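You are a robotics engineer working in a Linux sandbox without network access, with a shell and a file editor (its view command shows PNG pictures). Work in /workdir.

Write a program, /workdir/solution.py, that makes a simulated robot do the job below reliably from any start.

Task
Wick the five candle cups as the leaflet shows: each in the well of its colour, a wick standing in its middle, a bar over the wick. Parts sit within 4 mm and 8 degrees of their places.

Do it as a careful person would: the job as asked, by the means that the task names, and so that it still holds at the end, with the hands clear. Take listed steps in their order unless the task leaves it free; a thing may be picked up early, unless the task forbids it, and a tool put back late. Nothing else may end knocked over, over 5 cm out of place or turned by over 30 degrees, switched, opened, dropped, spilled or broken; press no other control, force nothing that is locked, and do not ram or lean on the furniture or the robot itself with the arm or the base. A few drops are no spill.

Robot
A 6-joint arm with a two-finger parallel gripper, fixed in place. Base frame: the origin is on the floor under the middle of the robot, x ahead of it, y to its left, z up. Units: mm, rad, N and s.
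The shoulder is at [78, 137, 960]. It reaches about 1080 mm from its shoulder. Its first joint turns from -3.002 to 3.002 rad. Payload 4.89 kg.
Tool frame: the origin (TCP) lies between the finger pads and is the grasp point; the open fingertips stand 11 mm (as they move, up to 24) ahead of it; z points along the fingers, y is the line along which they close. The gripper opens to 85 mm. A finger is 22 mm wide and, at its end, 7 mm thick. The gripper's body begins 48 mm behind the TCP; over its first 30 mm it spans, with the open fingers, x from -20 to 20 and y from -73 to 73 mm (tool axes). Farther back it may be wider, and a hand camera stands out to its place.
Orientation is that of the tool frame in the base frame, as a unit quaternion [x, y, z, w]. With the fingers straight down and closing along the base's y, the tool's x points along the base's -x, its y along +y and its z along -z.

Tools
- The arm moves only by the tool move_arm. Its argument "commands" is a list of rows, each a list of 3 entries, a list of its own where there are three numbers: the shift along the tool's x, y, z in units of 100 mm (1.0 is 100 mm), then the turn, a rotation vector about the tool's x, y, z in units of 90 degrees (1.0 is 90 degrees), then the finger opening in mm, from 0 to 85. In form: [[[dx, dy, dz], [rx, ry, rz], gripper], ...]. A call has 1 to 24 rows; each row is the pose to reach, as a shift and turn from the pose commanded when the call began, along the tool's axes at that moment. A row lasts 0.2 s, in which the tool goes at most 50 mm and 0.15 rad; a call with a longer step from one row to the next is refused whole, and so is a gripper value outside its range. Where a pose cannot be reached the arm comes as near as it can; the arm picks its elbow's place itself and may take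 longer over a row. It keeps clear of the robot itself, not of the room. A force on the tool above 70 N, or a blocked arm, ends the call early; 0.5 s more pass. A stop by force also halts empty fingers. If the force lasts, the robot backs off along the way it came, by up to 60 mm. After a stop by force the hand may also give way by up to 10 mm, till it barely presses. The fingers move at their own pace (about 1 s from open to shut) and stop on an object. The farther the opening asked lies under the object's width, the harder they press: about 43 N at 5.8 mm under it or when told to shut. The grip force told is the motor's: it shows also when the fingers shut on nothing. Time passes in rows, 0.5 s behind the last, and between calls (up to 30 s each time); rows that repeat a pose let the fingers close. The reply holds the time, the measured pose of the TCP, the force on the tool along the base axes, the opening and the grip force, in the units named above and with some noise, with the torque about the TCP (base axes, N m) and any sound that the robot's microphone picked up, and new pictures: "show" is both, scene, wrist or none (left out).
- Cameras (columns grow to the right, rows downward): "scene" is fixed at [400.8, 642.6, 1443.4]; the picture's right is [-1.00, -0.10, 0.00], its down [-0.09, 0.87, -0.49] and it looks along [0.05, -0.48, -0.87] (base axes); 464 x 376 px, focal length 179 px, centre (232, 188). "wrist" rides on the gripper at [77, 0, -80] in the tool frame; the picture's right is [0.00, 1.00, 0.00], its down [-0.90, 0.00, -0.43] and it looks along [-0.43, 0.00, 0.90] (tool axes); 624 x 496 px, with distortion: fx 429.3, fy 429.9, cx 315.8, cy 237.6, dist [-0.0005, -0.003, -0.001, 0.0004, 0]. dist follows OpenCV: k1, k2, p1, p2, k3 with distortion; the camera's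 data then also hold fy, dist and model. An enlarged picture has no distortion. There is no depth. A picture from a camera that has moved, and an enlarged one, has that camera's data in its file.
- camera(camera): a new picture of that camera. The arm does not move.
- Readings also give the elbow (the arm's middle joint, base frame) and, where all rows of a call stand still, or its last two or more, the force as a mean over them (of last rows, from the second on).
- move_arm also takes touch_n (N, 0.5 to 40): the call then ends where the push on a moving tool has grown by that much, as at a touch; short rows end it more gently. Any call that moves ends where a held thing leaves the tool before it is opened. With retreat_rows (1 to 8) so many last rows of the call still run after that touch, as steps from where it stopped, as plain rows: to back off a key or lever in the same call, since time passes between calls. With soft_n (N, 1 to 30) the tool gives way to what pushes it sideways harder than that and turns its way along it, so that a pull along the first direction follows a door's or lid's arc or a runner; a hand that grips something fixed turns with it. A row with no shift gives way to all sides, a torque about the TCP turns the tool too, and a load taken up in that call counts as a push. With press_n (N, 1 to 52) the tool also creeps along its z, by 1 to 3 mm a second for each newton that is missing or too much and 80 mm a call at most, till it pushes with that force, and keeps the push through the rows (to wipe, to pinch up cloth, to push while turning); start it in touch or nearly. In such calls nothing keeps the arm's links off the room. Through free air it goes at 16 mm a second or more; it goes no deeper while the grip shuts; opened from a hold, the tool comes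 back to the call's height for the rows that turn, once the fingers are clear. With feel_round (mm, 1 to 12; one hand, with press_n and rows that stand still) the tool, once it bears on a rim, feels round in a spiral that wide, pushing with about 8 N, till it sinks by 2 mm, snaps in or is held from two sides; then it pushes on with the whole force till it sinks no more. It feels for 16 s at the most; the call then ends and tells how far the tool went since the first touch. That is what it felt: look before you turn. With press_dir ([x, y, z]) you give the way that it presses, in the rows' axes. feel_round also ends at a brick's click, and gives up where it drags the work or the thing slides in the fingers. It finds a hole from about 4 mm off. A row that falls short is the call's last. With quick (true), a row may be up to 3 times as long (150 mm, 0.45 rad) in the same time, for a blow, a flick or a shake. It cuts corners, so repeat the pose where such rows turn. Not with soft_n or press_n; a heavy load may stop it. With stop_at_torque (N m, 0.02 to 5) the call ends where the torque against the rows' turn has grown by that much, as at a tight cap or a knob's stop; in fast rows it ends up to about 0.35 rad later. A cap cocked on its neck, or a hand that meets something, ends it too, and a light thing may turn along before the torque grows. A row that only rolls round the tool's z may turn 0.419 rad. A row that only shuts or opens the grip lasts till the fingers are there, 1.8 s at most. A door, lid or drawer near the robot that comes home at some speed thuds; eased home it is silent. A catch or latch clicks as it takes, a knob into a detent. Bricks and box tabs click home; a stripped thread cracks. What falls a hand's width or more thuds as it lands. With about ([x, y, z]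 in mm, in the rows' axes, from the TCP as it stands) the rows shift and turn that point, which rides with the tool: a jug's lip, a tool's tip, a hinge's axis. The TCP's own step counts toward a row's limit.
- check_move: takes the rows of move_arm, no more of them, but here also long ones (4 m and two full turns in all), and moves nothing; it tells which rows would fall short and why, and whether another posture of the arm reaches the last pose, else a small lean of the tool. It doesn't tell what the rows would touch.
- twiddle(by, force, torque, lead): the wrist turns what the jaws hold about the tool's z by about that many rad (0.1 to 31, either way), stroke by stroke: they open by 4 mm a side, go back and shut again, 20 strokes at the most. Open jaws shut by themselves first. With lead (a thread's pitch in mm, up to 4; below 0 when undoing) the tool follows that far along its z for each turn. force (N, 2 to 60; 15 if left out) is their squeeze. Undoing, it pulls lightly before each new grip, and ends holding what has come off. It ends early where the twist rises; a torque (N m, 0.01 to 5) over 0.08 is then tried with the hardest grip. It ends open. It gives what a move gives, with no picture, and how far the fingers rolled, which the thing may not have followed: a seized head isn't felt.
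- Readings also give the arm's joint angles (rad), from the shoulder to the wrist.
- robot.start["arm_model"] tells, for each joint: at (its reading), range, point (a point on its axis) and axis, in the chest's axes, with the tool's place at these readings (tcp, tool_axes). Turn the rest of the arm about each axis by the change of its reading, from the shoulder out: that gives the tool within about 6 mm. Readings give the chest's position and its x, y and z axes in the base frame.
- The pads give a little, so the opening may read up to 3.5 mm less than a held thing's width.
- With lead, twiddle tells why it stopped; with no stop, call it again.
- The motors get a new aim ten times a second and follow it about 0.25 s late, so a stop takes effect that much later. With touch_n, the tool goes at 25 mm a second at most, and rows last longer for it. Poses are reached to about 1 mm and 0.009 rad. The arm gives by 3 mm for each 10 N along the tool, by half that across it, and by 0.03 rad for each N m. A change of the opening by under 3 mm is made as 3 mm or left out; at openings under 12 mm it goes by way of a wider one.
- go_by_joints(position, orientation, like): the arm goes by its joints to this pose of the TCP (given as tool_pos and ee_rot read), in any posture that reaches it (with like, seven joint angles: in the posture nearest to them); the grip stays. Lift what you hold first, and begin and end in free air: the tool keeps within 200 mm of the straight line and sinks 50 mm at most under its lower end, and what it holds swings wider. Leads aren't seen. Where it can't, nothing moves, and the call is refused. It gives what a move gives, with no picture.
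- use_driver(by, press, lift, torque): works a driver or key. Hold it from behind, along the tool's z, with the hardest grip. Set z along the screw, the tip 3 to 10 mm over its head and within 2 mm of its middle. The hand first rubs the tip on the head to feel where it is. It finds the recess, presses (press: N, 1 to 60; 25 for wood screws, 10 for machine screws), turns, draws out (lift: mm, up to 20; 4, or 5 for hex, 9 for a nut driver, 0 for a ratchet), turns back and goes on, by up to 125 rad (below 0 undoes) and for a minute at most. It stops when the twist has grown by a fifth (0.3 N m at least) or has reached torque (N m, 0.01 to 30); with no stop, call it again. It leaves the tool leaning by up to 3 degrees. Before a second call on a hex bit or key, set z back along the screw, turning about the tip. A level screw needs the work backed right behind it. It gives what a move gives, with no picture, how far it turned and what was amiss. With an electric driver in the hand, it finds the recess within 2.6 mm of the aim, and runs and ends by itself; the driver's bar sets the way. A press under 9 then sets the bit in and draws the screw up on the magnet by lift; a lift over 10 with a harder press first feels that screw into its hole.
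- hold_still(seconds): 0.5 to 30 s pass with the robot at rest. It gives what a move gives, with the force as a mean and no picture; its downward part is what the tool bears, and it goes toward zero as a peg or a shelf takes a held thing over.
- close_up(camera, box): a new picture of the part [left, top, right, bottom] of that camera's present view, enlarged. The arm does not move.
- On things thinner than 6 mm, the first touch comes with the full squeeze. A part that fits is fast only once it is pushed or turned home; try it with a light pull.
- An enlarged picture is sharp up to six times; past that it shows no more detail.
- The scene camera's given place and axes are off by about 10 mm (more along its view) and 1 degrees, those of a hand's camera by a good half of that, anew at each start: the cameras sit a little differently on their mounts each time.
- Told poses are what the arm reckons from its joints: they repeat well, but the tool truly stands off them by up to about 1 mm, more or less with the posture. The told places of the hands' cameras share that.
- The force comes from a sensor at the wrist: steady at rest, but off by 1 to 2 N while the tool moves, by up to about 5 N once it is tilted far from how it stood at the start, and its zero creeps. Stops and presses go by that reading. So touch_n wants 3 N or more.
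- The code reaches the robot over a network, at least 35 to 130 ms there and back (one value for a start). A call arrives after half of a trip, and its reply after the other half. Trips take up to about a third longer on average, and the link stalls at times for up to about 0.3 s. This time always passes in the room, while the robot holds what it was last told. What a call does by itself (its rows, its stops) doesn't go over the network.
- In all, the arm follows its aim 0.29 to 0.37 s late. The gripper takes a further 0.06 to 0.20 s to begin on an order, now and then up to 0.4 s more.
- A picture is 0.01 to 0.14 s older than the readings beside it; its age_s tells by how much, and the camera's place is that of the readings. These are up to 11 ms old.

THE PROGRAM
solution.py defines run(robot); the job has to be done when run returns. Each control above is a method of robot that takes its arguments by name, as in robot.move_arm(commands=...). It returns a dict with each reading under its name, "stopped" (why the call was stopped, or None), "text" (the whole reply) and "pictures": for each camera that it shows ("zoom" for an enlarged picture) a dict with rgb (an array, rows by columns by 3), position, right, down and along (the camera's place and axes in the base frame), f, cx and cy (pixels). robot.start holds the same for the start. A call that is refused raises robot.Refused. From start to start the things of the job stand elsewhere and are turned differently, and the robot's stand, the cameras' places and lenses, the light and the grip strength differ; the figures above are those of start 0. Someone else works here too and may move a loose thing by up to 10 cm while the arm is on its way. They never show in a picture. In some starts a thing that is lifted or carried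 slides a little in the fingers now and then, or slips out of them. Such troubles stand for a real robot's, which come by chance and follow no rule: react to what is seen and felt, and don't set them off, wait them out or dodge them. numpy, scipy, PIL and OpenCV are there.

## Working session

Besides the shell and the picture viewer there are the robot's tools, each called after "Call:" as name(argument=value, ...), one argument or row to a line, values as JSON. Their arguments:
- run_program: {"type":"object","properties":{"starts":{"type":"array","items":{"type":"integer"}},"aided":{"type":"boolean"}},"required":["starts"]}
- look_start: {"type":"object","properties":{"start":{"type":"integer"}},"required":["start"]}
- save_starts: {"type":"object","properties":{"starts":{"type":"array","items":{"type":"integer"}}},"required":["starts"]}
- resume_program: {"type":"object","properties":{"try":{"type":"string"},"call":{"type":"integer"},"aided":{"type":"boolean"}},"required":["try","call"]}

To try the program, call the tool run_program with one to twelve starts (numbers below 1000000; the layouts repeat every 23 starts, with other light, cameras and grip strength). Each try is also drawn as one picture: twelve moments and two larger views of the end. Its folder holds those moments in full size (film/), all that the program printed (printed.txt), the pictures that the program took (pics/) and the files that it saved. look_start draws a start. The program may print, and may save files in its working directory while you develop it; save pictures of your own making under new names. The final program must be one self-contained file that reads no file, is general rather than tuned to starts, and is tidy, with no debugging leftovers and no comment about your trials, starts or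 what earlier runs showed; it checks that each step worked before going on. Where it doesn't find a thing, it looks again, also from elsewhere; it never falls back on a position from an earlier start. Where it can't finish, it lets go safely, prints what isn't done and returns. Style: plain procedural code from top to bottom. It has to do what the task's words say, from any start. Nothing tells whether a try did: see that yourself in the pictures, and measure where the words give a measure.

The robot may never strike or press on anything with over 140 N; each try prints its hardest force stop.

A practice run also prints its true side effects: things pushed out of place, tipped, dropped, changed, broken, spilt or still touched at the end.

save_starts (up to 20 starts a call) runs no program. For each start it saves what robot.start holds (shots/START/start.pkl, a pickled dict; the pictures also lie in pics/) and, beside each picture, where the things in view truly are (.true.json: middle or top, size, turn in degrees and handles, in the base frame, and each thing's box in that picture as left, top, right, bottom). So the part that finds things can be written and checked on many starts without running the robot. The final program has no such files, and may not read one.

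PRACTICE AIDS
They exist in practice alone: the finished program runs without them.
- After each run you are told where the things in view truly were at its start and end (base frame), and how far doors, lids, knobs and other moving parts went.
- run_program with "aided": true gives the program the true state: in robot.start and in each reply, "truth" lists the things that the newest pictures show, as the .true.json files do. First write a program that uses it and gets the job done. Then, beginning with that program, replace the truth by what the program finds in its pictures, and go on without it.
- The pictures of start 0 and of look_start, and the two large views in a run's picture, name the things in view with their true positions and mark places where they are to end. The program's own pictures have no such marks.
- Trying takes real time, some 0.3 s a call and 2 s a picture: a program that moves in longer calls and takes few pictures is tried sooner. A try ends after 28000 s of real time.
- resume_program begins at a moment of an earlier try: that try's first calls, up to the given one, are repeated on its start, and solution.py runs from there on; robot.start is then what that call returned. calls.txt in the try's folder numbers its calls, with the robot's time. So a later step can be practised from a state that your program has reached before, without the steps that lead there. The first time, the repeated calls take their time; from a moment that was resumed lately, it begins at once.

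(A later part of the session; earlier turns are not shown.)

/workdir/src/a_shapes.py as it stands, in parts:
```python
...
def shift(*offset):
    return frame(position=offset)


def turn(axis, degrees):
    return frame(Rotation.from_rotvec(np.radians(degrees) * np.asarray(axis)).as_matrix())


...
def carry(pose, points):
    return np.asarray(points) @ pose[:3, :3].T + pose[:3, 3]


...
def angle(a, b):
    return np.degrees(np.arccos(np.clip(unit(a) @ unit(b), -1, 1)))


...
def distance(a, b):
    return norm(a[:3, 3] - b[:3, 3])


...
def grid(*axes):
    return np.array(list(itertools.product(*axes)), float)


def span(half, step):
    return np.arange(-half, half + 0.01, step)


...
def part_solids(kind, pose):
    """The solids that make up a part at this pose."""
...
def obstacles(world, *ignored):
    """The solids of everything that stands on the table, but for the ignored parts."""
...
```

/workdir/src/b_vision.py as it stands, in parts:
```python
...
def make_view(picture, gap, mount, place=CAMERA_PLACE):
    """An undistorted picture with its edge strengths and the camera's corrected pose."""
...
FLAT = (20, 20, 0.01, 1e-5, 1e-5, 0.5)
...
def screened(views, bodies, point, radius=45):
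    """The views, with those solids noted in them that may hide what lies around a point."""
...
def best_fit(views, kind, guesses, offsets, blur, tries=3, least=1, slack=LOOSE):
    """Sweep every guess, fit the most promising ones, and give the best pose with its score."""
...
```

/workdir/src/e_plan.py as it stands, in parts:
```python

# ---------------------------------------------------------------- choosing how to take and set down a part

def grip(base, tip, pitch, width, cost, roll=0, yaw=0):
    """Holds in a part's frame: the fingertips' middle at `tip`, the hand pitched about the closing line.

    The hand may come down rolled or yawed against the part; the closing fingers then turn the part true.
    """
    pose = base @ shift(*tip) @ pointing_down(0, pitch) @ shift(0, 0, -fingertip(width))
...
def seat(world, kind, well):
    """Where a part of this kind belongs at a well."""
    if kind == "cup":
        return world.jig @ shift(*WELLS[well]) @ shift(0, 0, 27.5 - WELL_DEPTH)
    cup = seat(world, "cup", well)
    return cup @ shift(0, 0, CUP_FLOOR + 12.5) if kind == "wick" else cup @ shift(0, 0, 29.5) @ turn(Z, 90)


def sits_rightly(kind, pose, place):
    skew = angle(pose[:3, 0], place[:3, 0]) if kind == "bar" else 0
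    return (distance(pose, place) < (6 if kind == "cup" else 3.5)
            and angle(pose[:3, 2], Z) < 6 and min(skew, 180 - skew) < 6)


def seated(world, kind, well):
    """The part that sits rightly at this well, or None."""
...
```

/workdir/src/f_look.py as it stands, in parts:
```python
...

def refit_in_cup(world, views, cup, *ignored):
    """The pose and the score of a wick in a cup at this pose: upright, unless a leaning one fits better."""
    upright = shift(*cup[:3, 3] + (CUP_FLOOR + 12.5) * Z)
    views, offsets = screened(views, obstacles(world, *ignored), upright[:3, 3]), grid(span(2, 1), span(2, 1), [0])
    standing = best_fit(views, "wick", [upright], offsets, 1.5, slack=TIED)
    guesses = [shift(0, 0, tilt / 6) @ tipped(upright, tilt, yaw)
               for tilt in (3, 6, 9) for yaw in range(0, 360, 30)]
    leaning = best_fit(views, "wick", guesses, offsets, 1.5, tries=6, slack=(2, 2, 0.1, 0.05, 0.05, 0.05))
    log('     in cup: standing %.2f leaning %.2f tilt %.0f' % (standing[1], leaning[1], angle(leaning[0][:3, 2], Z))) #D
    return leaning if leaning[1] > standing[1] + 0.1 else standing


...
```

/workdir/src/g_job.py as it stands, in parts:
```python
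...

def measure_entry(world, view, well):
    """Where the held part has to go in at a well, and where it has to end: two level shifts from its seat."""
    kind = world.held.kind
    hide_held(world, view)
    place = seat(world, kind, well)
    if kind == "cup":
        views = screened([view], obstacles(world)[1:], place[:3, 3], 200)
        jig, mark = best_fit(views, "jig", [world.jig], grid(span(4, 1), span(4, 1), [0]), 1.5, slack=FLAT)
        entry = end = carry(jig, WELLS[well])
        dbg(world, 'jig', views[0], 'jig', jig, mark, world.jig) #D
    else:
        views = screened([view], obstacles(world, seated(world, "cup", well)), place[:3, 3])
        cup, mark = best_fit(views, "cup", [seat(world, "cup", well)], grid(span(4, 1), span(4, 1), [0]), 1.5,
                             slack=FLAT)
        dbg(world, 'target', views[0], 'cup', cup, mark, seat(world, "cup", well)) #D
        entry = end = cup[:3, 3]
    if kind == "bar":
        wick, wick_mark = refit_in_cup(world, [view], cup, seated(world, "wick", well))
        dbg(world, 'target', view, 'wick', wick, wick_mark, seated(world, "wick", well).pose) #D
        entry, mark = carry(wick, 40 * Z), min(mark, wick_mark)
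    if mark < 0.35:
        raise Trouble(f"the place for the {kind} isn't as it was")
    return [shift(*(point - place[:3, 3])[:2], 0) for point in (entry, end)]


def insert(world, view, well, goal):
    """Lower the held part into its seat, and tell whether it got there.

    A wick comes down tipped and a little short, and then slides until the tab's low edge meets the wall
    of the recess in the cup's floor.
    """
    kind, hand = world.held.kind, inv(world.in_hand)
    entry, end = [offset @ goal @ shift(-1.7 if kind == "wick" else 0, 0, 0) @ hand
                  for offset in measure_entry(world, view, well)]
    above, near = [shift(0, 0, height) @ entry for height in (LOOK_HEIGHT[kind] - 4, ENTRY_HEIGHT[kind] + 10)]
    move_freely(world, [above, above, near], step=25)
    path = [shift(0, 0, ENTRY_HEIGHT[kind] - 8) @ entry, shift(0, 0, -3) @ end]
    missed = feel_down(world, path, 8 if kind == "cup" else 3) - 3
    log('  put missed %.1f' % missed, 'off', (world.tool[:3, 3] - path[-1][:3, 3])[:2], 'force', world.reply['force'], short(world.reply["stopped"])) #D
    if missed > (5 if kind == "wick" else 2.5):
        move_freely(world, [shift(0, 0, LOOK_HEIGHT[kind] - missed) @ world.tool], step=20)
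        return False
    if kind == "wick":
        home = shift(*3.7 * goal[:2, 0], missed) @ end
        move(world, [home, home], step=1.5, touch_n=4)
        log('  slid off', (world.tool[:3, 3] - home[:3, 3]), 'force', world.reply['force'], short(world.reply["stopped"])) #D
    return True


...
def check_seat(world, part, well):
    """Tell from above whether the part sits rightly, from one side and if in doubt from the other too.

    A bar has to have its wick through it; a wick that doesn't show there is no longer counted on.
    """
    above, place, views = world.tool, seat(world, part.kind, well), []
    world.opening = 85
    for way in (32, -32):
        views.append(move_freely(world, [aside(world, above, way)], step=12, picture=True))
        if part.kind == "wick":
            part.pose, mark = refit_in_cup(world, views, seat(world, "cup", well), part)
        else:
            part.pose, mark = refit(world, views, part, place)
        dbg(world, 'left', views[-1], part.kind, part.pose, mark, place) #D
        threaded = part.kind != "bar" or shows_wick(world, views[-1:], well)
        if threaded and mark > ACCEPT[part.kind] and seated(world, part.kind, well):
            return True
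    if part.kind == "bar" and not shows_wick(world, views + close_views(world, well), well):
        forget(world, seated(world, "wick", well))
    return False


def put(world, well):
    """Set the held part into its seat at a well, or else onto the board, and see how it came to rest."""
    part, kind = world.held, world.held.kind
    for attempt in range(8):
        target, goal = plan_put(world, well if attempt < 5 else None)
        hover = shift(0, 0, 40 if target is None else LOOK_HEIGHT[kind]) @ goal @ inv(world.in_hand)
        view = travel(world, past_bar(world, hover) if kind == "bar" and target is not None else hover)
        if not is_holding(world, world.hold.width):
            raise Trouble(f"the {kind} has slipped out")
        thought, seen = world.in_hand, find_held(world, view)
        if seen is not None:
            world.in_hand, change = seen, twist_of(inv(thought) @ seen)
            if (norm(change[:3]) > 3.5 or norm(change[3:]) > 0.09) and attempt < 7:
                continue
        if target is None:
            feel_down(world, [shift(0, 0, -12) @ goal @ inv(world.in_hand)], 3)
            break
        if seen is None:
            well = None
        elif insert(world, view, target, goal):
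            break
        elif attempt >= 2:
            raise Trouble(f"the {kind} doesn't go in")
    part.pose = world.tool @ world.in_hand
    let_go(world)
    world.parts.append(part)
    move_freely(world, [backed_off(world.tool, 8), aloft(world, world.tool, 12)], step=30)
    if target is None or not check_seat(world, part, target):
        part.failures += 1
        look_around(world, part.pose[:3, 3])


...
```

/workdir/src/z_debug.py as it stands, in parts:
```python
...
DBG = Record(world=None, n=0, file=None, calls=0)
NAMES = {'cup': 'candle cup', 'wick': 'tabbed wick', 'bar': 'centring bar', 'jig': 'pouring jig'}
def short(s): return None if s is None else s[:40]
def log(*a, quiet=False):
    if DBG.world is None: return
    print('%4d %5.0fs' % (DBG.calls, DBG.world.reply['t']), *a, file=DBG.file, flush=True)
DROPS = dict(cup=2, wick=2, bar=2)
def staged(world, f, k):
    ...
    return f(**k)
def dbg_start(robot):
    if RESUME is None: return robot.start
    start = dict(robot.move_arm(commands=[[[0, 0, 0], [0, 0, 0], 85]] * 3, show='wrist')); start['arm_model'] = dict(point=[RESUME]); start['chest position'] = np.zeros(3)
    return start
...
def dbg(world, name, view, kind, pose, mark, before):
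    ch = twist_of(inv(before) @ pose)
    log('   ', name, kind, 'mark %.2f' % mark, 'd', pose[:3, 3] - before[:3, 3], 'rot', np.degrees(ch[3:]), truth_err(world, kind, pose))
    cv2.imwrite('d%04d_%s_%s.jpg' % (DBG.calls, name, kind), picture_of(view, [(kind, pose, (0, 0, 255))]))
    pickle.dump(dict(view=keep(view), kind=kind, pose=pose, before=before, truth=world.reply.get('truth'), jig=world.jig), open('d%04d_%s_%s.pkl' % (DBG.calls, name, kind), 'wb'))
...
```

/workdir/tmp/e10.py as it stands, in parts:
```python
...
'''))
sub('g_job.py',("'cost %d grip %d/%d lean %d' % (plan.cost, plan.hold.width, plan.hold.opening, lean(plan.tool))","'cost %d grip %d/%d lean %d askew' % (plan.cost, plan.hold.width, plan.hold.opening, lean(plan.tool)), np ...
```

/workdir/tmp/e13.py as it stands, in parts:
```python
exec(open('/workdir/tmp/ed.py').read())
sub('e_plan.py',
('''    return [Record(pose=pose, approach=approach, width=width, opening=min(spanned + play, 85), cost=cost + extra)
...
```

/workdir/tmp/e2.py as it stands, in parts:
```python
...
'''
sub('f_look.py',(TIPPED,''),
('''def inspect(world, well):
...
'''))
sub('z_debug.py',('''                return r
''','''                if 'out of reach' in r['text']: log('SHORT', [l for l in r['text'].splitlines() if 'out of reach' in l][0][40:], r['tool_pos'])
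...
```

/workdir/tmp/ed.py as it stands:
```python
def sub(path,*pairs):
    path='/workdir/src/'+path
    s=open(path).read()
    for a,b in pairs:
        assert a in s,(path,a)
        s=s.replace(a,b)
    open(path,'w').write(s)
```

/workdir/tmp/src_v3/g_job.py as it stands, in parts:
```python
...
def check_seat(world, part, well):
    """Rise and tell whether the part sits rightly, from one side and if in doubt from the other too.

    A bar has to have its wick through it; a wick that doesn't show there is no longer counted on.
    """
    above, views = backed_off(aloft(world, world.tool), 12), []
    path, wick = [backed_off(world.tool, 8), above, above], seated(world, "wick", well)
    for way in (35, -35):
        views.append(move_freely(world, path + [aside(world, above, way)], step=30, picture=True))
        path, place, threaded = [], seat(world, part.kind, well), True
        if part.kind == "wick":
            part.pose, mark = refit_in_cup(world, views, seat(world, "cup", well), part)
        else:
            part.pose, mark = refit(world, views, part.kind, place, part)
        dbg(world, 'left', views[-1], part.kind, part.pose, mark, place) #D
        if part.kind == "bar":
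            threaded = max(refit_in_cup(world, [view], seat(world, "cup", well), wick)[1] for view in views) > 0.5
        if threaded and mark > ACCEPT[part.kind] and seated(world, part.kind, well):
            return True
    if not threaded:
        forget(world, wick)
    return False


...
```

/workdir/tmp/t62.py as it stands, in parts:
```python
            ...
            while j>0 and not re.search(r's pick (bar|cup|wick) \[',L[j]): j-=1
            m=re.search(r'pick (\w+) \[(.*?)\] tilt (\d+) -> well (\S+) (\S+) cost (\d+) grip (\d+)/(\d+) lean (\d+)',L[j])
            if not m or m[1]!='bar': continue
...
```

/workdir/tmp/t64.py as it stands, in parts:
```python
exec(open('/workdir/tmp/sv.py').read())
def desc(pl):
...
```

View /workdir/tmp/v.png

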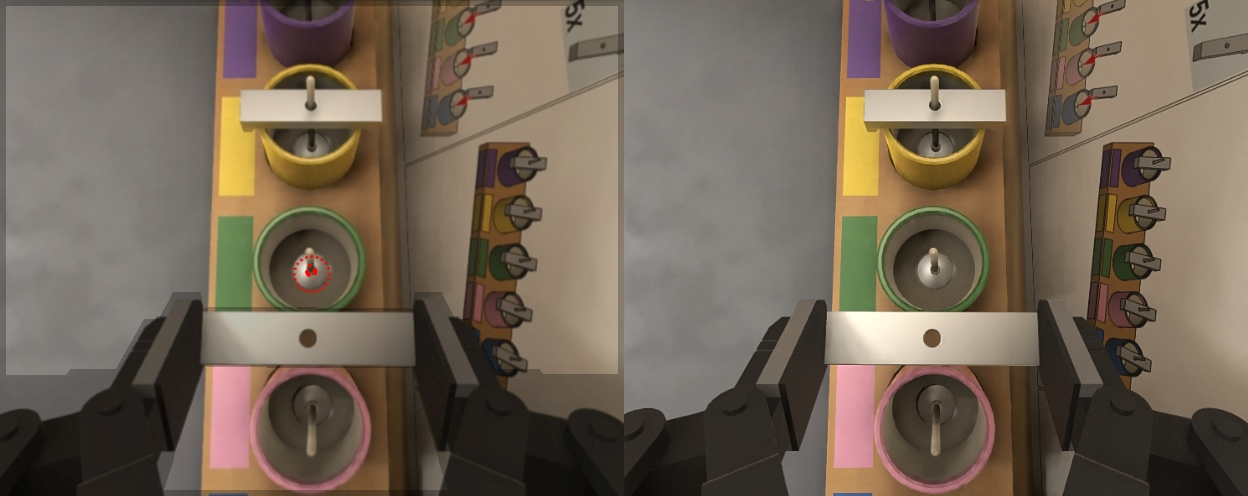

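```bash
cd /workdir; python - <<'E'
import glob,re
n=0
for f in sorted(glob.glob('runs/02[0-9]_start*/log.txt')+glob.glob('runs/03*_start*/log.txt')):
    L=open(f).read().splitlines()
    for i,l in enumerate(L):
        m=re.search(r'in cup: standing (\S+) leaning (\S+) tilt (\S+)',l)
        if m:
            n+=1
            if float(m[2])>float(m[1])+0.1: print(f[5:17],l[:5],m.groups(),'|',L[i+1][12:110].strip())
print(n)
E
```

```text
020_start88/  155  ('0.48', '0.66', '2') | pick bar [355.7 570.5 761.2] tilt 0 -> well 1 1 cost 3 grip 16/34 lean 0
020_start88/  164  ('0.40', '0.58', '1') | pick bar [455.5 570.2 762.1] tilt 0 -> well 2 2 cost 2 grip 16/34 lean 0
021_start6/l  165  ('0.00', '0.66', '4') | pick bar [452.7 571.  762.3] tilt 1 -> well 1 1 cost 2 grip 16/34 lean 1
021_start7/l  255  ('0.75', '0.87', '3') | pick bar [446.1 500.4 756.7] tilt 90 -> well 3 3 cost 61 grip 66/84 lean 55
023_start0/l  233  ('0.43', '0.73', '10') | pick bar [638.6 709.6 754.6] tilt 0 -> well 4 4 cost 26 grip 16/25 lean 14
023_start12/  265  ('0.54', '0.68', '2') | pick bar [572.8 753.6 749.6] tilt 7 -> well 4 4 cost 3 grip 16/34 lean 7
023_start22/  283  ('0.68', '0.81', '3') | pick bar [180.3 547.2 752.8] tilt 0 -> well 3 3 cost 0 grip 16/34 lean 0
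023_start4/l  182  ('0.40', '0.53', '5') | pick bar [435.5 559.  762.7] tilt 0 -> well 1 1 cost 2 grip 16/34 lean 0
024_start30/  185  ('0.00', '0.64', '2') | pick bar [728.9 717.1 755.6] tilt 0 -> well 4 4 cost 24 grip 16/34 lean 25
024_start43/  206  ('0.47', '0.68', '3') | parts: c0(260,691,789 t0 0.69) c1(333,692,789 t0 0.82) c2(405,692,789 t0 0.64) c3(477,692,789 t0 0
024_start83/  183  ('0.64', '0.79', '1') | pick bar [135.1 499.3 756. ] tilt 89 -> well 4 4 cost 46 grip 66/84 lean 44
025_start112   86  ('0.79', '0.90', '4') | left wick mark 0.90 d [1.8 1.8 0.5] rot [ 3.7 -2.4  0. ]
025_start134  162  ('0.70', '0.80', '3') | pick bar [454.5 569.3 762.3] tilt 0 -> well 2 2 cost 2 grip 16/34 lean 0 askew [0. 0. 0.]
025_start137  162  ('0.40', '0.57', '2') | pick bar [740.  612.8 761.8] tilt 0 -> well 3 3 cost 6 grip 16/34 lean 15 askew [ 0. -0.  0.]
025_start137  237  ('0.67', '0.80', '3') | parts: c0(246,738,789 t0 0.70) c1(319,737,789 t0 0.74) c2(390,738,789 t0 0.70) c3(462,736,789 t0 0
025_start56/  148  ('0.00', '0.97', '3') | target wick mark 0.97 d [ 1.1 -1.4  0.4] rot [-2.1 -1.5  0. ]
025_start56/  152  ('0.00', '0.91', '2') | target wick mark 0.91 d [ 0.8 -1.4  0.4] rot [-1.9 -1.1  0. ]
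025_start69/  178  ('0.58', '0.68', '6') | target wick mark 0.68 d [1.9 6.2 0.8] rot [-5.5  2.1  0.1]
025_start79/  141  ('0.57', '0.71', '5') | pick bar [637.2 695.8 759.6] tilt 9 -> well 1 1 cost 14 grip 16/34 lean 5 askew [0. 0. 0.]
025_start79/  146  ('0.00', '0.75', '9') | target wick mark 0.75 d [-3.2 -4.3  1. ] rot [ 7.6 -5.2 -0.1]
025_start92/  212  ('0.00', '0.72', '1') | pick bar [495.  499.9 755. ] tilt 178 -> well 3 None cost 51 grip 66/84 lean 45 askew [0. 0. 0.]
026_start135  217  ('0.00', '0.61', '9') | parts: c0(261,690,789 t0 0.76) c1(333,690,789 t0 0.86) c2(405,690,789 t0 0.81) c3(477,691,789 t0 0
026_start142  139  ('0.40', '0.51', '9') | pick bar [436.6 558.8 762.5] tilt 0 -> well 1 1 cost 2 grip 16/34 lean 0 askew [0. 0. 0.]
026_start143  141  ('0.25', '0.42', '10') | in cup: standing 0.49 leaning 0.50 tilt 2
026_start143  144  ('0.25', '0.42', '10') | in cup: standing 0.68 leaning 0.48 tilt 3
026_start144  161  ('0.30', '0.53', '8') | pick bar [455.4 570.5 762.5] tilt 0 -> well 1 1 cost 2 grip 16/34 lean 0 askew [0. 0. 0.]
026_start148  178  ('0.73', '0.86', '2') | pick bar [757.6 752.2 754.1] tilt 0 -> well 3 3 cost 23 grip 16/34 lean 25 askew [0. 0. 0.]
029_start135  248  ('0.00', '0.68', '6') | parts: c1(333,690,790 t0 0.86) c2(405,690,790 t0 0.73) c3(477,690,790 t0 0.85) c4(549,690,790 t0 0
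030_start149  175  ('0.40', '0.54', '8') | pick bar [480.  555.4 761.9] tilt 0 -> well 2 2 cost 3 grip 16/34 lean 0 askew [0. 0. 0.]
030_start155  189  ('0.57', '0.77', '2') | pick bar [441.8 490.7 757.1] tilt 174 -> well 4 None cost 51 grip 66/84 lean 45 askew [-0.  0.  0.
030_start156  103  ('0.71', '0.91', '5') | left wick mark 0.91 d [1.  1.9 0.5] rot [ 3.4 -3.   0.1]
030_start157  152  ('0.28', '0.46', '7') | left bar mark 0.64 d [ 0.8 -0.5 -0. ] rot [ 0.  0. -0.]
030_start157  165  ('0.31', '0.53', '9') | pick bar [397.5 681.7 753.4] tilt 0 -> well 2 2 cost 5 grip 66/84 lean 0 askew [0. 0. 0.]
031_start161  359  ('0.00', '0.66', '3') | pick bar [493.5 497.  754.3] tilt 0 -> well 4 4 cost 0 grip 16/34 lean 0 askew [0. 0. 0.]
031_start163  237  ('0.50', '0.64', '3') | pick bar [457.3 610.6 761.9] tilt 0 -> well 1 1 cost 3 grip 16/34 lean 0 askew [0. 0. 0.]
031_start167  281  ('0.00', '0.77', '3') | target wick mark 0.77 d [-2.4 -0.1  0.4] rot [-0.5 -3.4  0. ] vs truth [-1.8 -1.7  0.4] tilt 3
031_start167  286  ('0.71', '0.83', '2') | parts: c0(62,691,790 t0 0.71) c1(133,690,790 t0 0.75) c2(206,690,790 t0 0.73) c3(278,691,790 t0 0.
031_start168  251  ('0.30', '0.55', '10') | pick bar [729.7 716.4 754.8] tilt 0 -> well 3 3 cost 22 grip 16/34 lean 25 askew [0. 0. 0.]
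031_start173  250  ('0.77', '0.91', '3') | target wick mark 0.91 d [4.2 0.8 0.4] rot [-0.   3.1  0. ] vs truth [5.7 0.4 0.8] tilt 3/0
031_start173  254  ('0.72', '0.90', '3') | target wick mark 0.90 d [4.1 1.9 0.5] rot [-0.1  3.2 -0. ] vs truth [5.6 1.5 0.9] tilt 3/0
031_start173  258  ('0.70', '0.89', '3') | target wick mark 0.89 d [4.3 2.3 0.4] rot [-0.8  3.2  0. ] vs truth [5.8 1.9 0.8] tilt 3/0
031_start173  270  ('0.72', '0.95', '7') | target wick mark 0.95 d [1.8 1.2 0.8] rot [-3.   6.5 -0. ] vs truth [3.3 1.2 1.2] tilt 7/0
031_start173  274  ('0.70', '0.83', '9') | target wick mark 0.83 d [2.1 1.6 1. ] rot [-4.5  7.8  0. ] vs truth [3.6 1.7 1.4] tilt 9/0
031_start173  278  ('0.57', '0.91', '4') | target wick mark 0.91 d [3.9 2.  0.4] rot [-0.9  3.8  0. ] vs truth [5.4 2.1 0.8] tilt 4/0
031_start175  259  ('0.35', '0.46', '9') | in cup: standing 0.44 leaning 0.47 tilt 8
031_start175  262  ('0.35', '0.46', '9') | in cup: standing 0.70 leaning 0.55 tilt 8
031_start175  300  ('0.68', '0.81', '3') | parts: c0(-38,691,789 t0 0.78) c2(105,691,789 t0 0.75) c3(177,691,789 t0 0.78) c4(249,691,789 t0 0
031_start180  266  ('0.38', '0.54', '12') | pick bar [452.9 569.  763.4] tilt 0 -> well 2 2 cost 3 grip 16/34 lean 0 askew [0. 0. 0.]
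1141
```

```bash
cd /workdir; python - <<'E'
import glob,re
n=0
for f in sorted(glob.glob('runs/02[0-9]_start*/log.txt')+glob.glob('runs/03*_start*/log.txt')):
    L=[l for l in open(f).read().splitlines() if 'in cup' not in l and 'mouth' not in l]
    for i,l in enumerate(L):
        m=re.search(r'put missed (\S+)',l)
        if m:
            n+=1
            k=[x for x in L[i-4:i] if ' hold ' in x]
            if float(m[1])>(5 if 'wick' in k[-1] else 2.5) and '031_start173' not in f:
                print(f[5:17],l[:50].strip(),'|',k[-1][16:95].strip(),'|',L[i-1][16:90].strip())
print(n)
E
grep -v ' stock \|parts:\|in cup\|   well\|mouth vote' runs/025_start79/log.txt | cut -c1-170 | sed -n '/^ 141/,/^ 152/p';  grep -v ' stock \|parts:\|in cup\|   well\|mouth vote' runs/025_start69/log.txt | cut -c1-170 | sed -n '/^ 178/,/^ 184/p'
```

```text
021_start20/ 35   125s   put missed 12.1 off [0.1 0.1] force | hold cup mark 0.71 d [ 0.2 -0.2  0.4] rot [-1.  -1.3 -0. ] vs truth [-0.3 -1.5 | jig jig mark 0.87 d [-0.5  0.6  0. ] rot [0.  0.  0.1] vs truth [ 0.2 -0.1
023_start16/ 231   560s   put missed 3.3 off [-0.   0.9] force | hold bar mark 0.66 d [-0.   0.2  1.8] rot [-0.3  1.2 -0.4] vs truth [ 0.4 -0.6 | target wick mark 0.83 d [ 0.1 -0.3 -0. ] rot [ 0. -0. -0.] vs truth [ 0.7
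023_start18/ 206   527s   put missed 20.0 off [-0.3  0.2] forc | hold bar mark 0.69 d [ 0.2 -0.2  0.1] rot [-1.   0.  -0.1] vs truth [ 0.6 -1.2 | target wick mark 0.81 d [-0.4  0.   0. ] rot [-0.1  0.  -0. ] vs truth [ 0
023_start18/ 210   533s   put missed 20.2 off [-0.3 -0.1] forc | hold bar mark 0.68 d [-0. -0.  0.] rot [-0.4  0.1 -0.1] vs truth [ 0.2 -0.7  0. | target wick mark 0.82 d [0.1 0.1 0. ] rot [-0.1  0.1 -0. ] vs truth [ 0.7
023_start18/ 214   539s   put missed 20.2 off [-0.2  0.1] forc | hold bar mark 0.66 d [ 0.1 -0.   0.1] rot [-1.2  0.5  0.2] vs truth [ 0.7 -1.1 | target wick mark 0.82 d [-0. -0.  0.] rot [-0.1  0.  -0. ] vs truth [ 0.6
023_start18/ 225   580s   put missed 19.9 off [-0.5  0.5] forc | hold bar mark 0.68 d [-0.2  0.4 -2.2] rot [ 1.5  0.4 -0.2] vs truth [ 0.6 -0.7 | target wick mark 0.84 d [-0.4  0.3  0. ] rot [-0.   0.1 -0. ] vs truth [ 0
023_start18/ 229   586s   put missed 20.1 off [0.2 0.2] force | hold bar mark 0.69 d [ 0.  -0.3  0.4] rot [-0.3  0.6 -0. ] vs truth [ 0.2 -0.9 | target wick mark 0.81 d [-0.2  0.1  0. ] rot [-0.  0. -0.] vs truth [ 0.6
023_start18/ 233   592s   put missed 19.6 off [0.4 0.2] force | hold bar mark 0.68 d [ 0.  -0.1 -0.2] rot [-0.4  0.  -0.1] vs truth [ 0.5 -1.3 | target wick mark 0.81 d [-0.2  0.1  0. ] rot [-0.  0. -0.] vs truth [ 0.6
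023_start18/ 284   769s   put missed 20.1 off [0.3 1.1] force | hold bar mark 0.68 d [ 0.2  0.6 -0.4] rot [-3.8 -0.6 -0.6] vs truth [ 0.7 -0.2 | target wick mark 0.89 d [0.1 0.4 0. ] rot [-0.   0.1 -0. ] vs truth [ 1.
023_start18/ 331   943s   put missed 20.1 off [-0.   0.6] forc | hold bar mark 0.69 d [ 0.  -0.2  0.2] rot [ 0.1 -0.   0.1] vs truth [ 0.1 -1.1 | target wick mark 0.76 d [-0.1  0.   0. ] rot [-0.  0. -0.] vs truth [ 0.5
023_start18/ 335   949s   put missed 20.3 off [-1.4 -1.3] forc | hold bar mark 0.66 d [-0.1  0.  -0.1] rot [-0.1  0.2 -0. ] vs truth [ 0.3 -1.4 | target wick mark 0.82 d [0.  0.1 0. ] rot [-0.  0. -0.] vs truth [ 0.7 -0.
023_start18/ 339   955s   put missed 20.0 off [0.6 0.6] force | hold bar mark 0.67 d [ 0.2  0.4 -0.3] rot [-1.7  0.7  0. ] vs truth [-0.1 -1.2 | target wick mark 0.86 d [-0.  -0.2  0. ] rot [-0.  0. -0.] vs truth [ 0.6
023_start18/ 350   996s   put missed 20.0 off [-0.1  0.9] forc | hold bar mark 0.70 d [-0.1 -0.3  0.2] rot [ 0.9 -0.4 -0.1] vs truth [ 0.6 -1.2 | target wick mark 0.81 d [-0.1  0.2 -0. ] rot [-0.   0.1 -0. ] vs truth [ 0
023_start18/ 354  1002s   put missed 20.2 off [0.1 0.7] force | hold bar mark 0.69 d [-0.1  0.   0.2] rot [0.9 0.9 0.2] vs truth [ 0.1 -0.8  0. | target wick mark 0.82 d [-0.2  0.1 -0. ] rot [-0.   0.1 -0. ] vs truth [ 0
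023_start18/ 358  1008s   put missed 20.3 off [0.3 0.3] force | hold bar mark 0.71 d [ 0.2 -0.1 -0.1] rot [-1.6  0.2 -0.2] vs truth [ 0.3 -1.3 | target wick mark 0.81 d [ 0.   0.1 -0. ] rot [-0.   0.1 -0. ] vs truth [ 0
023_start18/ 381  1087s   put missed 19.9 off [-0.1  0.3] forc | hold bar mark 0.72 d [-0.1 -0.1 -0.3] rot [-0.1  0.9  0.3] vs truth [ 0.4 -1.3 | target wick mark 0.45 d [ 0.  -0.1  0. ] rot [ 0.   0.1 -0. ] vs truth [ 1
023_start18/ 385  1093s   put missed 20.0 off [-0.4  0.6] forc | hold bar mark 0.69 d [-0.1  0.  -0. ] rot [ 0.1 -0.1 -0. ] vs truth [ 0.6 -1.1 | target wick mark 0.46 d [-0.2  0.1  0. ] rot [-0.   0.1 -0. ] vs truth [ 0
023_start18/ 389  1100s   put missed 20.4 off [-0.2  0.1] forc | hold bar mark 0.68 d [-0.  0. -0.] rot [-0.6  0.1  0. ] vs truth [-0.3 -1.1  0. | target wick mark 0.47 d [-0.4  0.1  0. ] rot [ 0.   0.1 -0. ] vs truth [ 0
023_start18/ 400  1141s   put missed 19.9 off [0.3 0.3] force | hold bar mark 0.74 d [-0.4  0.1 -2.3] rot [-0.  -0.8 -0.2] vs truth [ 0.2 -0.9 | target wick mark 0.43 d [-0.3  0.2  0. ] rot [-0.   0.1 -0. ] vs truth [ 0
023_start18/ 404  1147s   put missed 20.1 off [0.1 0.5] force | hold bar mark 0.74 d [ 0.2 -0.   0.2] rot [-0.3  0.  -0. ] vs truth [ 0.2 -0.8 | target wick mark 0.44 d [-0.2  0.2  0. ] rot [-0.   0.1 -0. ] vs truth [ 0
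023_start18/ 408  1154s   put missed 19.5 off [0.2 0.5] force | hold bar mark 0.70 d [-0.1  0.   0.1] rot [-0.1  0.4  0.2] vs truth [ 0.6 -1.4 | target wick mark 0.45 d [-0.5 -0.   0. ] rot [-0.   0.1 -0. ] vs truth [ 0
023_start18/ 430  1232s   put missed 18.2 off [-0.3 -0.1] forc | hold bar mark 0.69 d [ 0.1  1.9 -2.3] rot [-1.5 -1.3 -0.1] vs truth [ 0.1  0.8 | target wick mark 0.85 d [-0.2  0.1  0. ] rot [-0.1  0.  -0. ] vs truth [ 0
023_start18/ 434  1238s   put missed 19.5 off [-0.5  0.3] forc | hold bar mark 0.63 d [ 0.1 -1.7  2. ] rot [ 0.2  0.5 -0.2] vs truth [ 0.2 -0.6 | target wick mark 0.82 d [-0. -0.  0.] rot [-0.  0. -0.] vs truth [ 0.9 -1.
023_start18/ 438  1244s   put missed 19.5 off [0.  0.1] force | hold bar mark 0.69 d [ 0.  -0.1  0.4] rot [-1.2  0.3  0.2] vs truth [ 0.5 -1.3 | target wick mark 0.80 d [-0.1 -0.1  0. ] rot [-0.1  0.  -0. ] vs truth [ 0
025_start56/ 150   349s   put missed 6.0 off [-0.8  0.5] force | hold bar mark 0.59 d [-0.3 -0.1  0.2] rot [ 1.  -3.6  0. ] | target wick mark 0.97 d [ 1.1 -1.4  0.4] rot [-2.1 -1.5  0. ]
025_start56/ 154   356s   put missed 6.7 off [-0.6  0.3] force | hold bar mark 0.67 d [0.2 0.2 2. ] rot [-0.1 -0.5  0.2] | target wick mark 0.91 d [ 0.8 -1.4  0.4] rot [-1.9 -1.1  0. ]
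025_start56/ 166   390s   put missed 6.3 off [-0.7  0.8] force | hold bar mark 0.70 d [-0.  -0.  -0.3] rot [-0.2  0.1  0.1] | target wick mark 0.88 d [ 0.2 -0.4  0.5] rot [-1.  -0.2 -0. ]
025_start69/ 180   421s   put missed 31.2 off [ 4.7 11.9] forc | hold bar mark 0.69 d [-0.1  0.   0.5] rot [ 0.2  0.5 -0.4] | target wick mark 0.68 d [1.9 6.2 0.8] rot [-5.5  2.1  0.1]
025_start79/ 148   348s   put missed 30.8 off [ -6.4 -10.9] fo | hold bar mark 0.71 d [-0.   0.1  0.7] rot [ 0.7 -1.  -0.1] | target wick mark 0.75 d [-3.2 -4.3  1. ] rot [ 7.6 -5.2 -0.1]
026_start141 63   174s   put missed 4.1 off [0.  0.1] force [ | hold cup mark 0.74 d [ 0.9  1.  -2.3] rot [-0.2 -0.5 -0. ] | jig jig mark 0.93 d [ 0.2  0.3 -0. ] rot [-0.  0. -0.]
031_start163 33   114s   put missed 4.7 off [-0.2 -0.4] force | hold cup mark 0.54 d [-0.2  0.3 -2.6] rot [-0.   1.1  0. ] vs truth [-0.2  0.4 | jig jig mark 0.92 d [0.4 0.3 0. ] rot [-0.  0.  0.] vs truth [-1.2  0.2 12
1140
 141   332s     left bar mark 0.75 d [ 0.8 -0.8  0. ] rot [ 0. -0.  0.] 
 141   332s pick bar [637.2 695.8 759.6] tilt 9 -> well 1 1 cost 14 grip 16/34 lean 5 askew [0. 0. 0.]
 142   337s     pick bar mark 0.76 d [0.1 0.2 0. ] rot [-0.1  0.4 -0.2] 
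 145   340s   grip missed -0.2 gap 16.0 force 14 None
 146   344s     hold bar mark 0.71 d [-0.   0.1  0.7] rot [ 0.7 -1.  -0.1] 
 146   344s     target cup mark 0.72 d [-0.3  0.5 -0. ] rot [0. 0. 0.] 
 146   344s     target wick mark 0.75 d [-3.2 -4.3  1. ] rot [ 7.6 -5.2 -0.1] 
 148   348s   put missed 30.8 off [ -6.4 -10.9] force [-0.4, -0.2, 0.3] stopped in row 2: the force on the tool 
 150   352s     hold bar mark 0.71 d [-0.2  0.3  0.4] rot [-0.5 -2.4  0.3] 
 156   366s pick bar [704.7 619.  762.5] tilt 0 -> well 1 1 cost 6 grip 16/34 lean 0 askew [0. 0. 0.]
 157   370s     pick bar mark 0.67 d [0.  0.7 0. ] rot [0.  0.5 0. ] 
 160   374s   grip missed 0.3 gap 16.0 force 19 None
 161   380s     hold bar mark 0.68 d [ 0.1  0.4 -0.5] rot [ 0.4 -0.5 -0.1] 
 161   380s     target cup mark 0.71 d [-0.5  0.4  0. ] rot [0. 0. 0.] 
 161   380s     target wick mark 0.77 d [1.3 2.9 0. ] rot [-0.  0. -0.] 
 163   384s   put missed 0.2 off [0.4 0.6] force [-1.0, 0.4, 0.8] stopped in row 3: the force on the tool 
 166   389s     left bar mark 0.70 d [ 0.   0.9 -0. ] rot [ 0. -0. -0.] 
 166   389s pick bar [677.7 791.7 749.9] tilt 8 -> well 2 2 cost 45 grip 16/45 lean 27 askew [  0.  -0. -25.]
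 167   393s     pick bar mark 0.74 d [-0.1  0.3  0.1] rot [ 0.   0.2 -0.1] 
 170   396s   grip missed -0.1 gap 16.0 force 14 None
 171   400s     hold bar mark 0.77 d [ 0.1 -1.2  0.2] rot [ 0.5  0.8 -0. ] 
 171   400s     target cup mark 0.61 d [-0.5 -0.2  0. ] rot [-0.  0.  0.] 
 171   400s     target wick mark 0.73 d [0.3 1.9 0. ] rot [-0. -0.  0.] 
 173   404s   put missed 0.7 off [0.1 0.2] force [-1.0, 1.1, 0.1] stopped in row 3: the force on the tool 
 176   409s     left bar mark 0.88 d [-0.4  0.6  0. ] rot [-0.  -0.   0.1] 
 176   409s pick bar [757.8 752.3 753.9] tilt 0 -> well 3 3 cost 24 grip 16/34 lean 25 askew [0. 0. 0.]
 177   413s     pick bar mark 0.84 d [0.4 0.6 0.1] rot [-0.   0.1  0.2] 
 180   416s   grip missed 0.4 gap 16.0 force 14 None
 181   420s     hold bar mark 0.61 d [-0.1 -1.1  0.7] rot [0.2 1.1 0.1] 
 181   420s     target cup mark 0.54 d [0.2 0.9 0. ] rot [ 0. -0. -0.] 
 181   420s     target wick mark 0.79 d [-0.1  1.  -0. ] rot [0. 0. 0.] 
 183   424s   put missed 1.5 off [0.  0.4] force [-0.7, 0.9, -0.2] stopped in row 3: the force on the tool 
 186   428s     left bar mark 0.82 d [0.8 2.  0. ] rot [-0.  -0.1  0. ] 
 186   428s pick bar [444.4 548.8 754.8] tilt 0 -> well 4 4 cost 0 grip 16/34 lean 0 askew [0. 0. 0.]
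 187   431s     pick bar mark 0.74 d [-0.4  0.3 -0. ] rot [ 0.   0.8 -0.2] 
 190   434s   grip missed -0.2 gap 16.0 force 13 None
 191   438s     hold bar mark 0.72 d [-0.1  0.6 -0.1] rot [0.3 0.3 0.1] 
 191   438s     target cup mark 0.73 d [-0.1 -0.2  0. ] rot [0. 0. 0.] 
 191   438s     target wick mark 0.89 d [ 0.1  0.3 -0. ] rot [ 0.  0. -0.] 
 193   442s   put missed 0.8 off [-0.  -0.1] force [-0.3, 1.6, 0.1] stopped in row 3: the force on the tool 
 196   446s     left bar mark 0.70 d [ 0.1 -0.6  0. ] rot [-0. -0.  0.] 
 201   459s END undone [] cpu 62 MB 315
 178   418s     hold bar mark 0.69 d [-0.1  0.   0.5] rot [ 0.2  0.5 -0.4] 
 178   418s     target cup mark 0.68 d [-0.  -0.1 -0. ] rot [ 0.  0. -0.] 
 178   418s     target wick mark 0.68 d [1.9 6.2 0.8] rot [-5.5  2.1  0.1] 
 180   421s   put missed 31.2 off [ 4.7 11.9] force [0.7, 1.4, 2.6] stopped in row 2: the force on the tool 
 182   425s     hold bar mark 0.74 d [ 0.1  0.1 -0.3] rot [ 0.1 -0.7  0.1] 
 188   438s pick bar [763.9 714.7 752.3] tilt 4 -> well 3 3 cost 24 grip 16/34 lean 30 askew [0. 0. 0.]
 189   442s     pick bar mark 0.83 d [ 0.2  0.5 -0. ] rot [-0.   0.8 -0.1] 
 192   445s   grip missed 0.7 gap 16.0 force 26 None
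 193   449s     hold bar mark 0.64 d [0.2 0.1 0.3] rot [-0.1 -0.1 -0.9] 
 193   449s     target cup mark 0.49 d [0.2 0.4 0. ] rot [ 0.  0. -0.] 
 193   449s     target wick mark 0.60 d [ 0.1  0.9 -0. ] rot [-0. -0.  0.] 
 195   453s   put missed 0.8 off [-0.3  0.4] force [-0.5, 2.2, 3.2] stopped in row 3: the force on the tool 
 198   458s     left bar mark 0.75 d [-0.3  1.5  0. ] rot [-0.  -0.   0.2] 
 198   458s pick bar [494.9 499.7 754.5] tilt 0 -> well 4 4 cost 0 grip 16/34 lean 0 askew [0. 0. 0.]
 199   462s     pick bar mark 0.81 d [-0.1  0.2  0.1] rot [0.  0.5 0.1] 
 202   465s   grip missed -0.1 gap 16.0 force 25 None
 203   468s     hold bar mark 0.69 d [-0.   0.3 -0.4] rot [-0.1 -0.2 -0.1] 
 203   468s     target cup mark 0.67 d [-1.1 -0.3  0. ] rot [ 0.  0. -0.] 
 203   468s     target wick mark 0.88 d [ 0.8  1.3 -0. ] rot [-0.  0. -0.] 
 205   472s   put missed 0.7 off [-0.4  0.1] force [-0.4, -0.3, 0.4] stopped in row 3: the force on the tool 
 208   476s     left bar mark 0.65 d [-1.7  0.3  0. ] rot [ 0.  -0.   0.2] 
 213   488s END undone [] cpu 68 MB 319
```

```bash
cd /workdir; cat tmp/sv.py tmp/dev.py | head -60
```

```text
exec(open('/workdir/tmp/dev.py').read())
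def log(*a,**k): pass
PLACE=[CAMERA_PLACE]
def pics(run): return sorted(glob.glob(run+'/pics/*_wrist.png'))[1:]
def pview(f,mount,gap=85):
    p=json.load(open(f[:-4]+'.json')); p['rgb']=cv2.imread(f)[:,:,::-1].copy(); return make_view(p,gap,mount,PLACE[0])
def first_world(run):
    s=sorted(glob.glob(run+'/s0*.pkl'))[0]; return W(s), int(s[-8:-4])
def survey(run,n=12):
    w,call=first_world(run); return w,[pview(f,w.mount) for f in pics(run)[:n]]

def W(f):
    w=Record(**pickle.load(open(f,'rb')))
    if not hasattr(w,'leaflet'): w.leaflet=behind(w.board)
    PLACE[0]=w.camera_place
    return w
import sys,glob,pickle,time,json
import numpy as np, cv2
for f in sorted(glob.glob('/workdir/src/[a-z]_*.py')): exec(compile(open(f).read(),f,'exec'))
np.set_printoptions(precision=1,suppress=True,linewidth=170)
def toolof(o): return frame(Rotation.from_quat(o['ee_rot']).as_matrix(),o['tool_pos'])
def vof(o,mount=np.eye(4)): return make_view(o['pictures']['wrist'],o['finger_gap'],mount)
def overlay(v,items,sc=1,crop=None):
    im=np.uint8(np.clip(v.rgb,0,255))[:,:,::-1].copy(); im[v.free==0]=im[v.free==0]//4*3
    im=cv2.resize(im,None,fx=sc,fy=sc,interpolation=cv2.INTER_CUBIC)
    for kind,pose in items:
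        for u in drawn(v,kind,pose)[1]:
            if abs(u).max()<2000: cv2.circle(im,tuple(np.int32(((u+.5)*sc-.5)*16)),int(16*(1 if sc>1 else .7)),(0,0,255),-1,cv2.LINE_AA,4)
    if crop:
        c=np.int32(project(v,crop[0][:3,3])*sc); im=cv2.getRectSubPix(im,(crop[1],crop[1]),(float(c[0]),float(c[1])))
    return im
def sheet(ims,cols,out='/workdir/tmp/x1.png'):
    ims=list(ims)
    while len(ims)%cols: ims.append(np.zeros_like(ims[0]))
    cv2.imwrite(out,np.vstack([np.hstack(ims[k:k+cols]) for k in range(0,len(ims),cols)]))
```

```bash
cd /workdir; cat > tmp/t70.py <<'E'
exec(open('/workdir/tmp/sv.py').read())
import re
def load(f):
    d=pickle.load(open(f,'rb')); v=d['view']; p=dict(v['pic']); p['rgb']=cv2.imdecode(v['rgb'],1)
    view=make_view(p,v['gap'],v['mount'],v['place']); return d,view
rows=[]
for f in sorted(glob.glob('runs/03[01]_start*/d*_left_bar.pkl')+glob.glob('runs/02[3-6]_start*/d*_left_bar.pkl')):
    d,view=load(f); bar=d['pose']; place=d['before']
    if distance(bar,place)>6: continue
    cupseat=place@turn(Z,-90)@shift(0,0,-29.5)
    vs=screened([view],part_solids('bar',bar),cupseat[:3,3])
    cup,mark=best_fit(vs,'cup',[cupseat],grid(span(4,1),span(4,1),[0]),1.5,slack=FLAT)
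    rel=(bar-cup)[:2,3]
    call=int(f.split('/')[-1][1:5]); L=[l for l in open(f.rsplit('/',1)[0]+'/log.txt') if 'pick bar [' in l and int(l[:4])<call][-1]
    w=int(re.search(r'grip (\d+)',L)[1]); ln=int(re.search(r'lean (\d+)',L)[1])
    tr=[np.nan]*2
    if d['truth']:
        T=lambda n:[np.array(t['centre']) for t in d['truth'] if t['name']==n and norm(np.array(t['centre'][:2])-bar[:2,3])<8]
        if T('candle cup') and T('centring bar'): tr=(T('centring bar')[0]-T('candle cup')[0])[:2]
    rows.append([w,ln,mark,*rel,*tr,*(bar-place)[:2,3]])
    if norm(rel)>2.2: print(f[5:],w,ln,'%.2f'%mark,rel,tr)
R=np.array(rows); np.save('tmp/rel.npy',R)
print(len(R),'cup mark pct',np.percentile(R[:,2],[0,5,50]))
ok=~np.isnan(R[:,5]); print('n truth',ok.sum(),'rel-vs-truth sd',np.round((R[ok,3:5]-R[ok,5:7]).std(0),2).tolist(),'abs-vs-truthrel sd',np.round((R[ok,7:9]-R[ok,5:7]).std(0),2).tolist())
for name,m in (('16 upright',(R[:,0]==16)&(R[:,1]<12)),('16 lean',(R[:,0]==16)&(R[:,1]>=12)),('66',R[:,0]==66)):
    print(name,m.sum(),'mean',np.round(R[m,3:5].mean(0),2).tolist(),'sd',np.round(R[m,3:5].std(0),2).tolist(),'max',norm(R[m,3:5],axis=1).max().round(1))
E
python tmp/t70.py
```

```text
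026_start144/d0214_left_bar.pkl 66 45 0.68 [2.4 0.3] [nan, nan]
026_start145/d0194_left_bar.pkl 16 24 0.45 [-2.1 -1.7] [nan, nan]
031_start165/d0261_left_bar.pkl 66 49 0.63 [ 2.6 -1.4] [ 3. -2.]
329 cup mark pct [0.4 0.5 0.6]
n truth 109 rel-vs-truth sd [0.47, 0.46] abs-vs-truthrel sd [0.82, 0.78]
16 upright 189 mean [0.07, 0.19] sd [0.42, 0.46] max 1.5
16 lean 61 mean [0.14, 0.3] sd [0.69, 0.69] max 2.7
66 79 mean [0.06, 0.17] sd [0.82, 0.52] max 2.9
```

```bash
cd /workdir; cp -r src tmp/src_v8; python - <<'E'
exec(open('/workdir/tmp/ed.py').read())
sub('f_look.py',('''def refit_in_cup(world, views, cup, *ignored):''','''def refit_cup(world, views, well):
    """The pose and the score of the cup that sits in a well."""
    place = seat(world, "cup", well)
    views = screened(views, obstacles(world, seated(world, "cup", well)), place[:3, 3])
    return best_fit(views, "cup", [place], grid(span(4, 1), span(4, 1), [0]), 1.5, slack=FLAT)


def refit_in_cup(world, views, cup, *ignored):'''))
sub('e_plan.py',('''    return (distance(pose, place) < (6 if kind == "cup" else 3.5)
            and angle(pose[:3, 2], Z) < 6 and min(skew, 180 - skew) < 6)
''','''    return distance(pose, place) < SEAT_LEEWAY[kind] and angle(pose[:3, 2], Z) < 6 and min(skew, 180 - skew) < 6
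'''),('''take and set down a part

''','''take and set down a part

# How far from its seat a part may be seen; a cup that is down in its well can't truly be off by much.
SEAT_LEEWAY = {"cup": 6, "wick": 3.5, "bar": 3}


'''))
sub('g_job.py',('''def measure_entry(world, view, well):
    """Where the held part has to go in at a well, and where it has to end: two level shifts from its seat."""
''','''def measure_entry(world, view, well, misses):
    """Where the held part has to go in at a well, and where it has to end: two level shifts from its seat.

    One view can't tell for sure that a wick leans, so a bar is aimed at a leaning one only after a miss.
    """
'''),('''        views = screened([view], obstacles(world, seated(world, "cup", well)), place[:3, 3])
        cup, mark = best_fit(views, "cup", [seat(world, "cup", well)], grid(span(4, 1), span(4, 1), [0]), 1.5,
                             slack=FLAT)
        dbg(world, 'target', views[0], 'cup',''','''        cup, mark = refit_cup(world, [view], well)
        dbg(world, 'target', view, 'cup','''),
('''        entry, mark = carry(wick, 40 * Z), min(mark, wick_mark)
''','''        mark = min(mark, wick_mark)
        if misses == 1 or angle(wick[:3, 2], Z) < 1:
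            entry = carry(wick, 40 * Z)
        if 'truth' in world.reply: end = dbg_offset(world, end) #D
'''),('def insert(world, view, well, goal):','def insert(world, view, well, goal, misses):'),
('in measure_entry(world, view, well)]','in measure_entry(world, view, well, misses)]'),
('''    part, kind = world.held, world.held.kind
    for attempt in range(8):''','''    part, kind, misses = world.held, world.held.kind, 0
    for attempt in range(8):'''),
('''            well = None
        elif insert(world, view, target, goal):
            break
        elif attempt >= 2:
            raise''','''            well = None
            continue
        if insert(world, view, target, goal, misses):
            break
        misses += 1
        if misses == 3:
            raise'''),
('''    A bar has to have its wick through it; a wick that doesn't show there is no longer counted on.
''','''    A bar is measured against its cup and has to have its wick through it; a wick that doesn't show
    there is no longer counted on.
'''),
('''        dbg(world, 'left', views[-1]''','''        if part.kind == "bar":
            cup, cup_mark = refit_cup(world, views, well)
            if cup_mark > 0.35:
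                part.pose = shift(*(place - cup)[:2, 3], 0) @ part.pose
        dbg(world, 'left', views[-1]'''))
sub('z_debug.py',('def dbg_start(robot):','''def dbg_offset(world, end):
    DBG.bars = getattr(DBG, 'bars', 0) + 1
    if DBG.bars not in (1, 4): return end
    log('STAGED OFFSET'); return end + world.jig[:3, 0] * (3.6 if DBG.bars == 1 else -4.6)
def dbg_start(robot):'''),('DROPS = dict(cup=2, wick=2, bar=2)','DROPS = dict(cup=0, wick=0, bar=0)'))
E
python tmp/build.py; sed -n '/^def put/,/^# ----/p' src/g_job.py
```

```text
1978 lines
def put(world, well):
    """Set the held part into its seat at a well, or else onto the board, and see how it came to rest."""
    part, kind, misses = world.held, world.held.kind, 0
    for attempt in range(8):
        target, goal = plan_put(world, well if attempt < 5 else None)
        hover = shift(0, 0, 40 if target is None else LOOK_HEIGHT[kind]) @ goal @ inv(world.in_hand)
        view = travel(world, past_bar(world, hover) if kind == "bar" and target is not None else hover)
        if not is_holding(world, world.hold.width):
            raise Trouble(f"the {kind} has slipped out")
        thought, seen = world.in_hand, find_held(world, view)
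        if seen is not None:
            world.in_hand, change = seen, twist_of(inv(thought) @ seen)
            if (norm(change[:3]) > 3.5 or norm(change[3:]) > 0.09) and attempt < 7:
                continue
        if target is None:
            feel_down(world, [shift(0, 0, -12) @ goal @ inv(world.in_hand)], 3)
            break
        if seen is None:
            well = None
            continue
        if insert(world, view, target, goal, misses):
            break
        misses += 1
        if misses == 3:
            raise Trouble(f"the {kind} doesn't go in")
    part.pose = world.tool @ world.in_hand
    let_go(world)
    world.parts.append(part)
    move_freely(world, [backed_off(world.tool, 8), aloft(world, world.tool, 12)], step=30)
    if target is None or not check_seat(world, part, target):
        part.failures += 1
        look_around(world, part.pose[:3, 3])


# ---------------------------------------------------------------- the job
```

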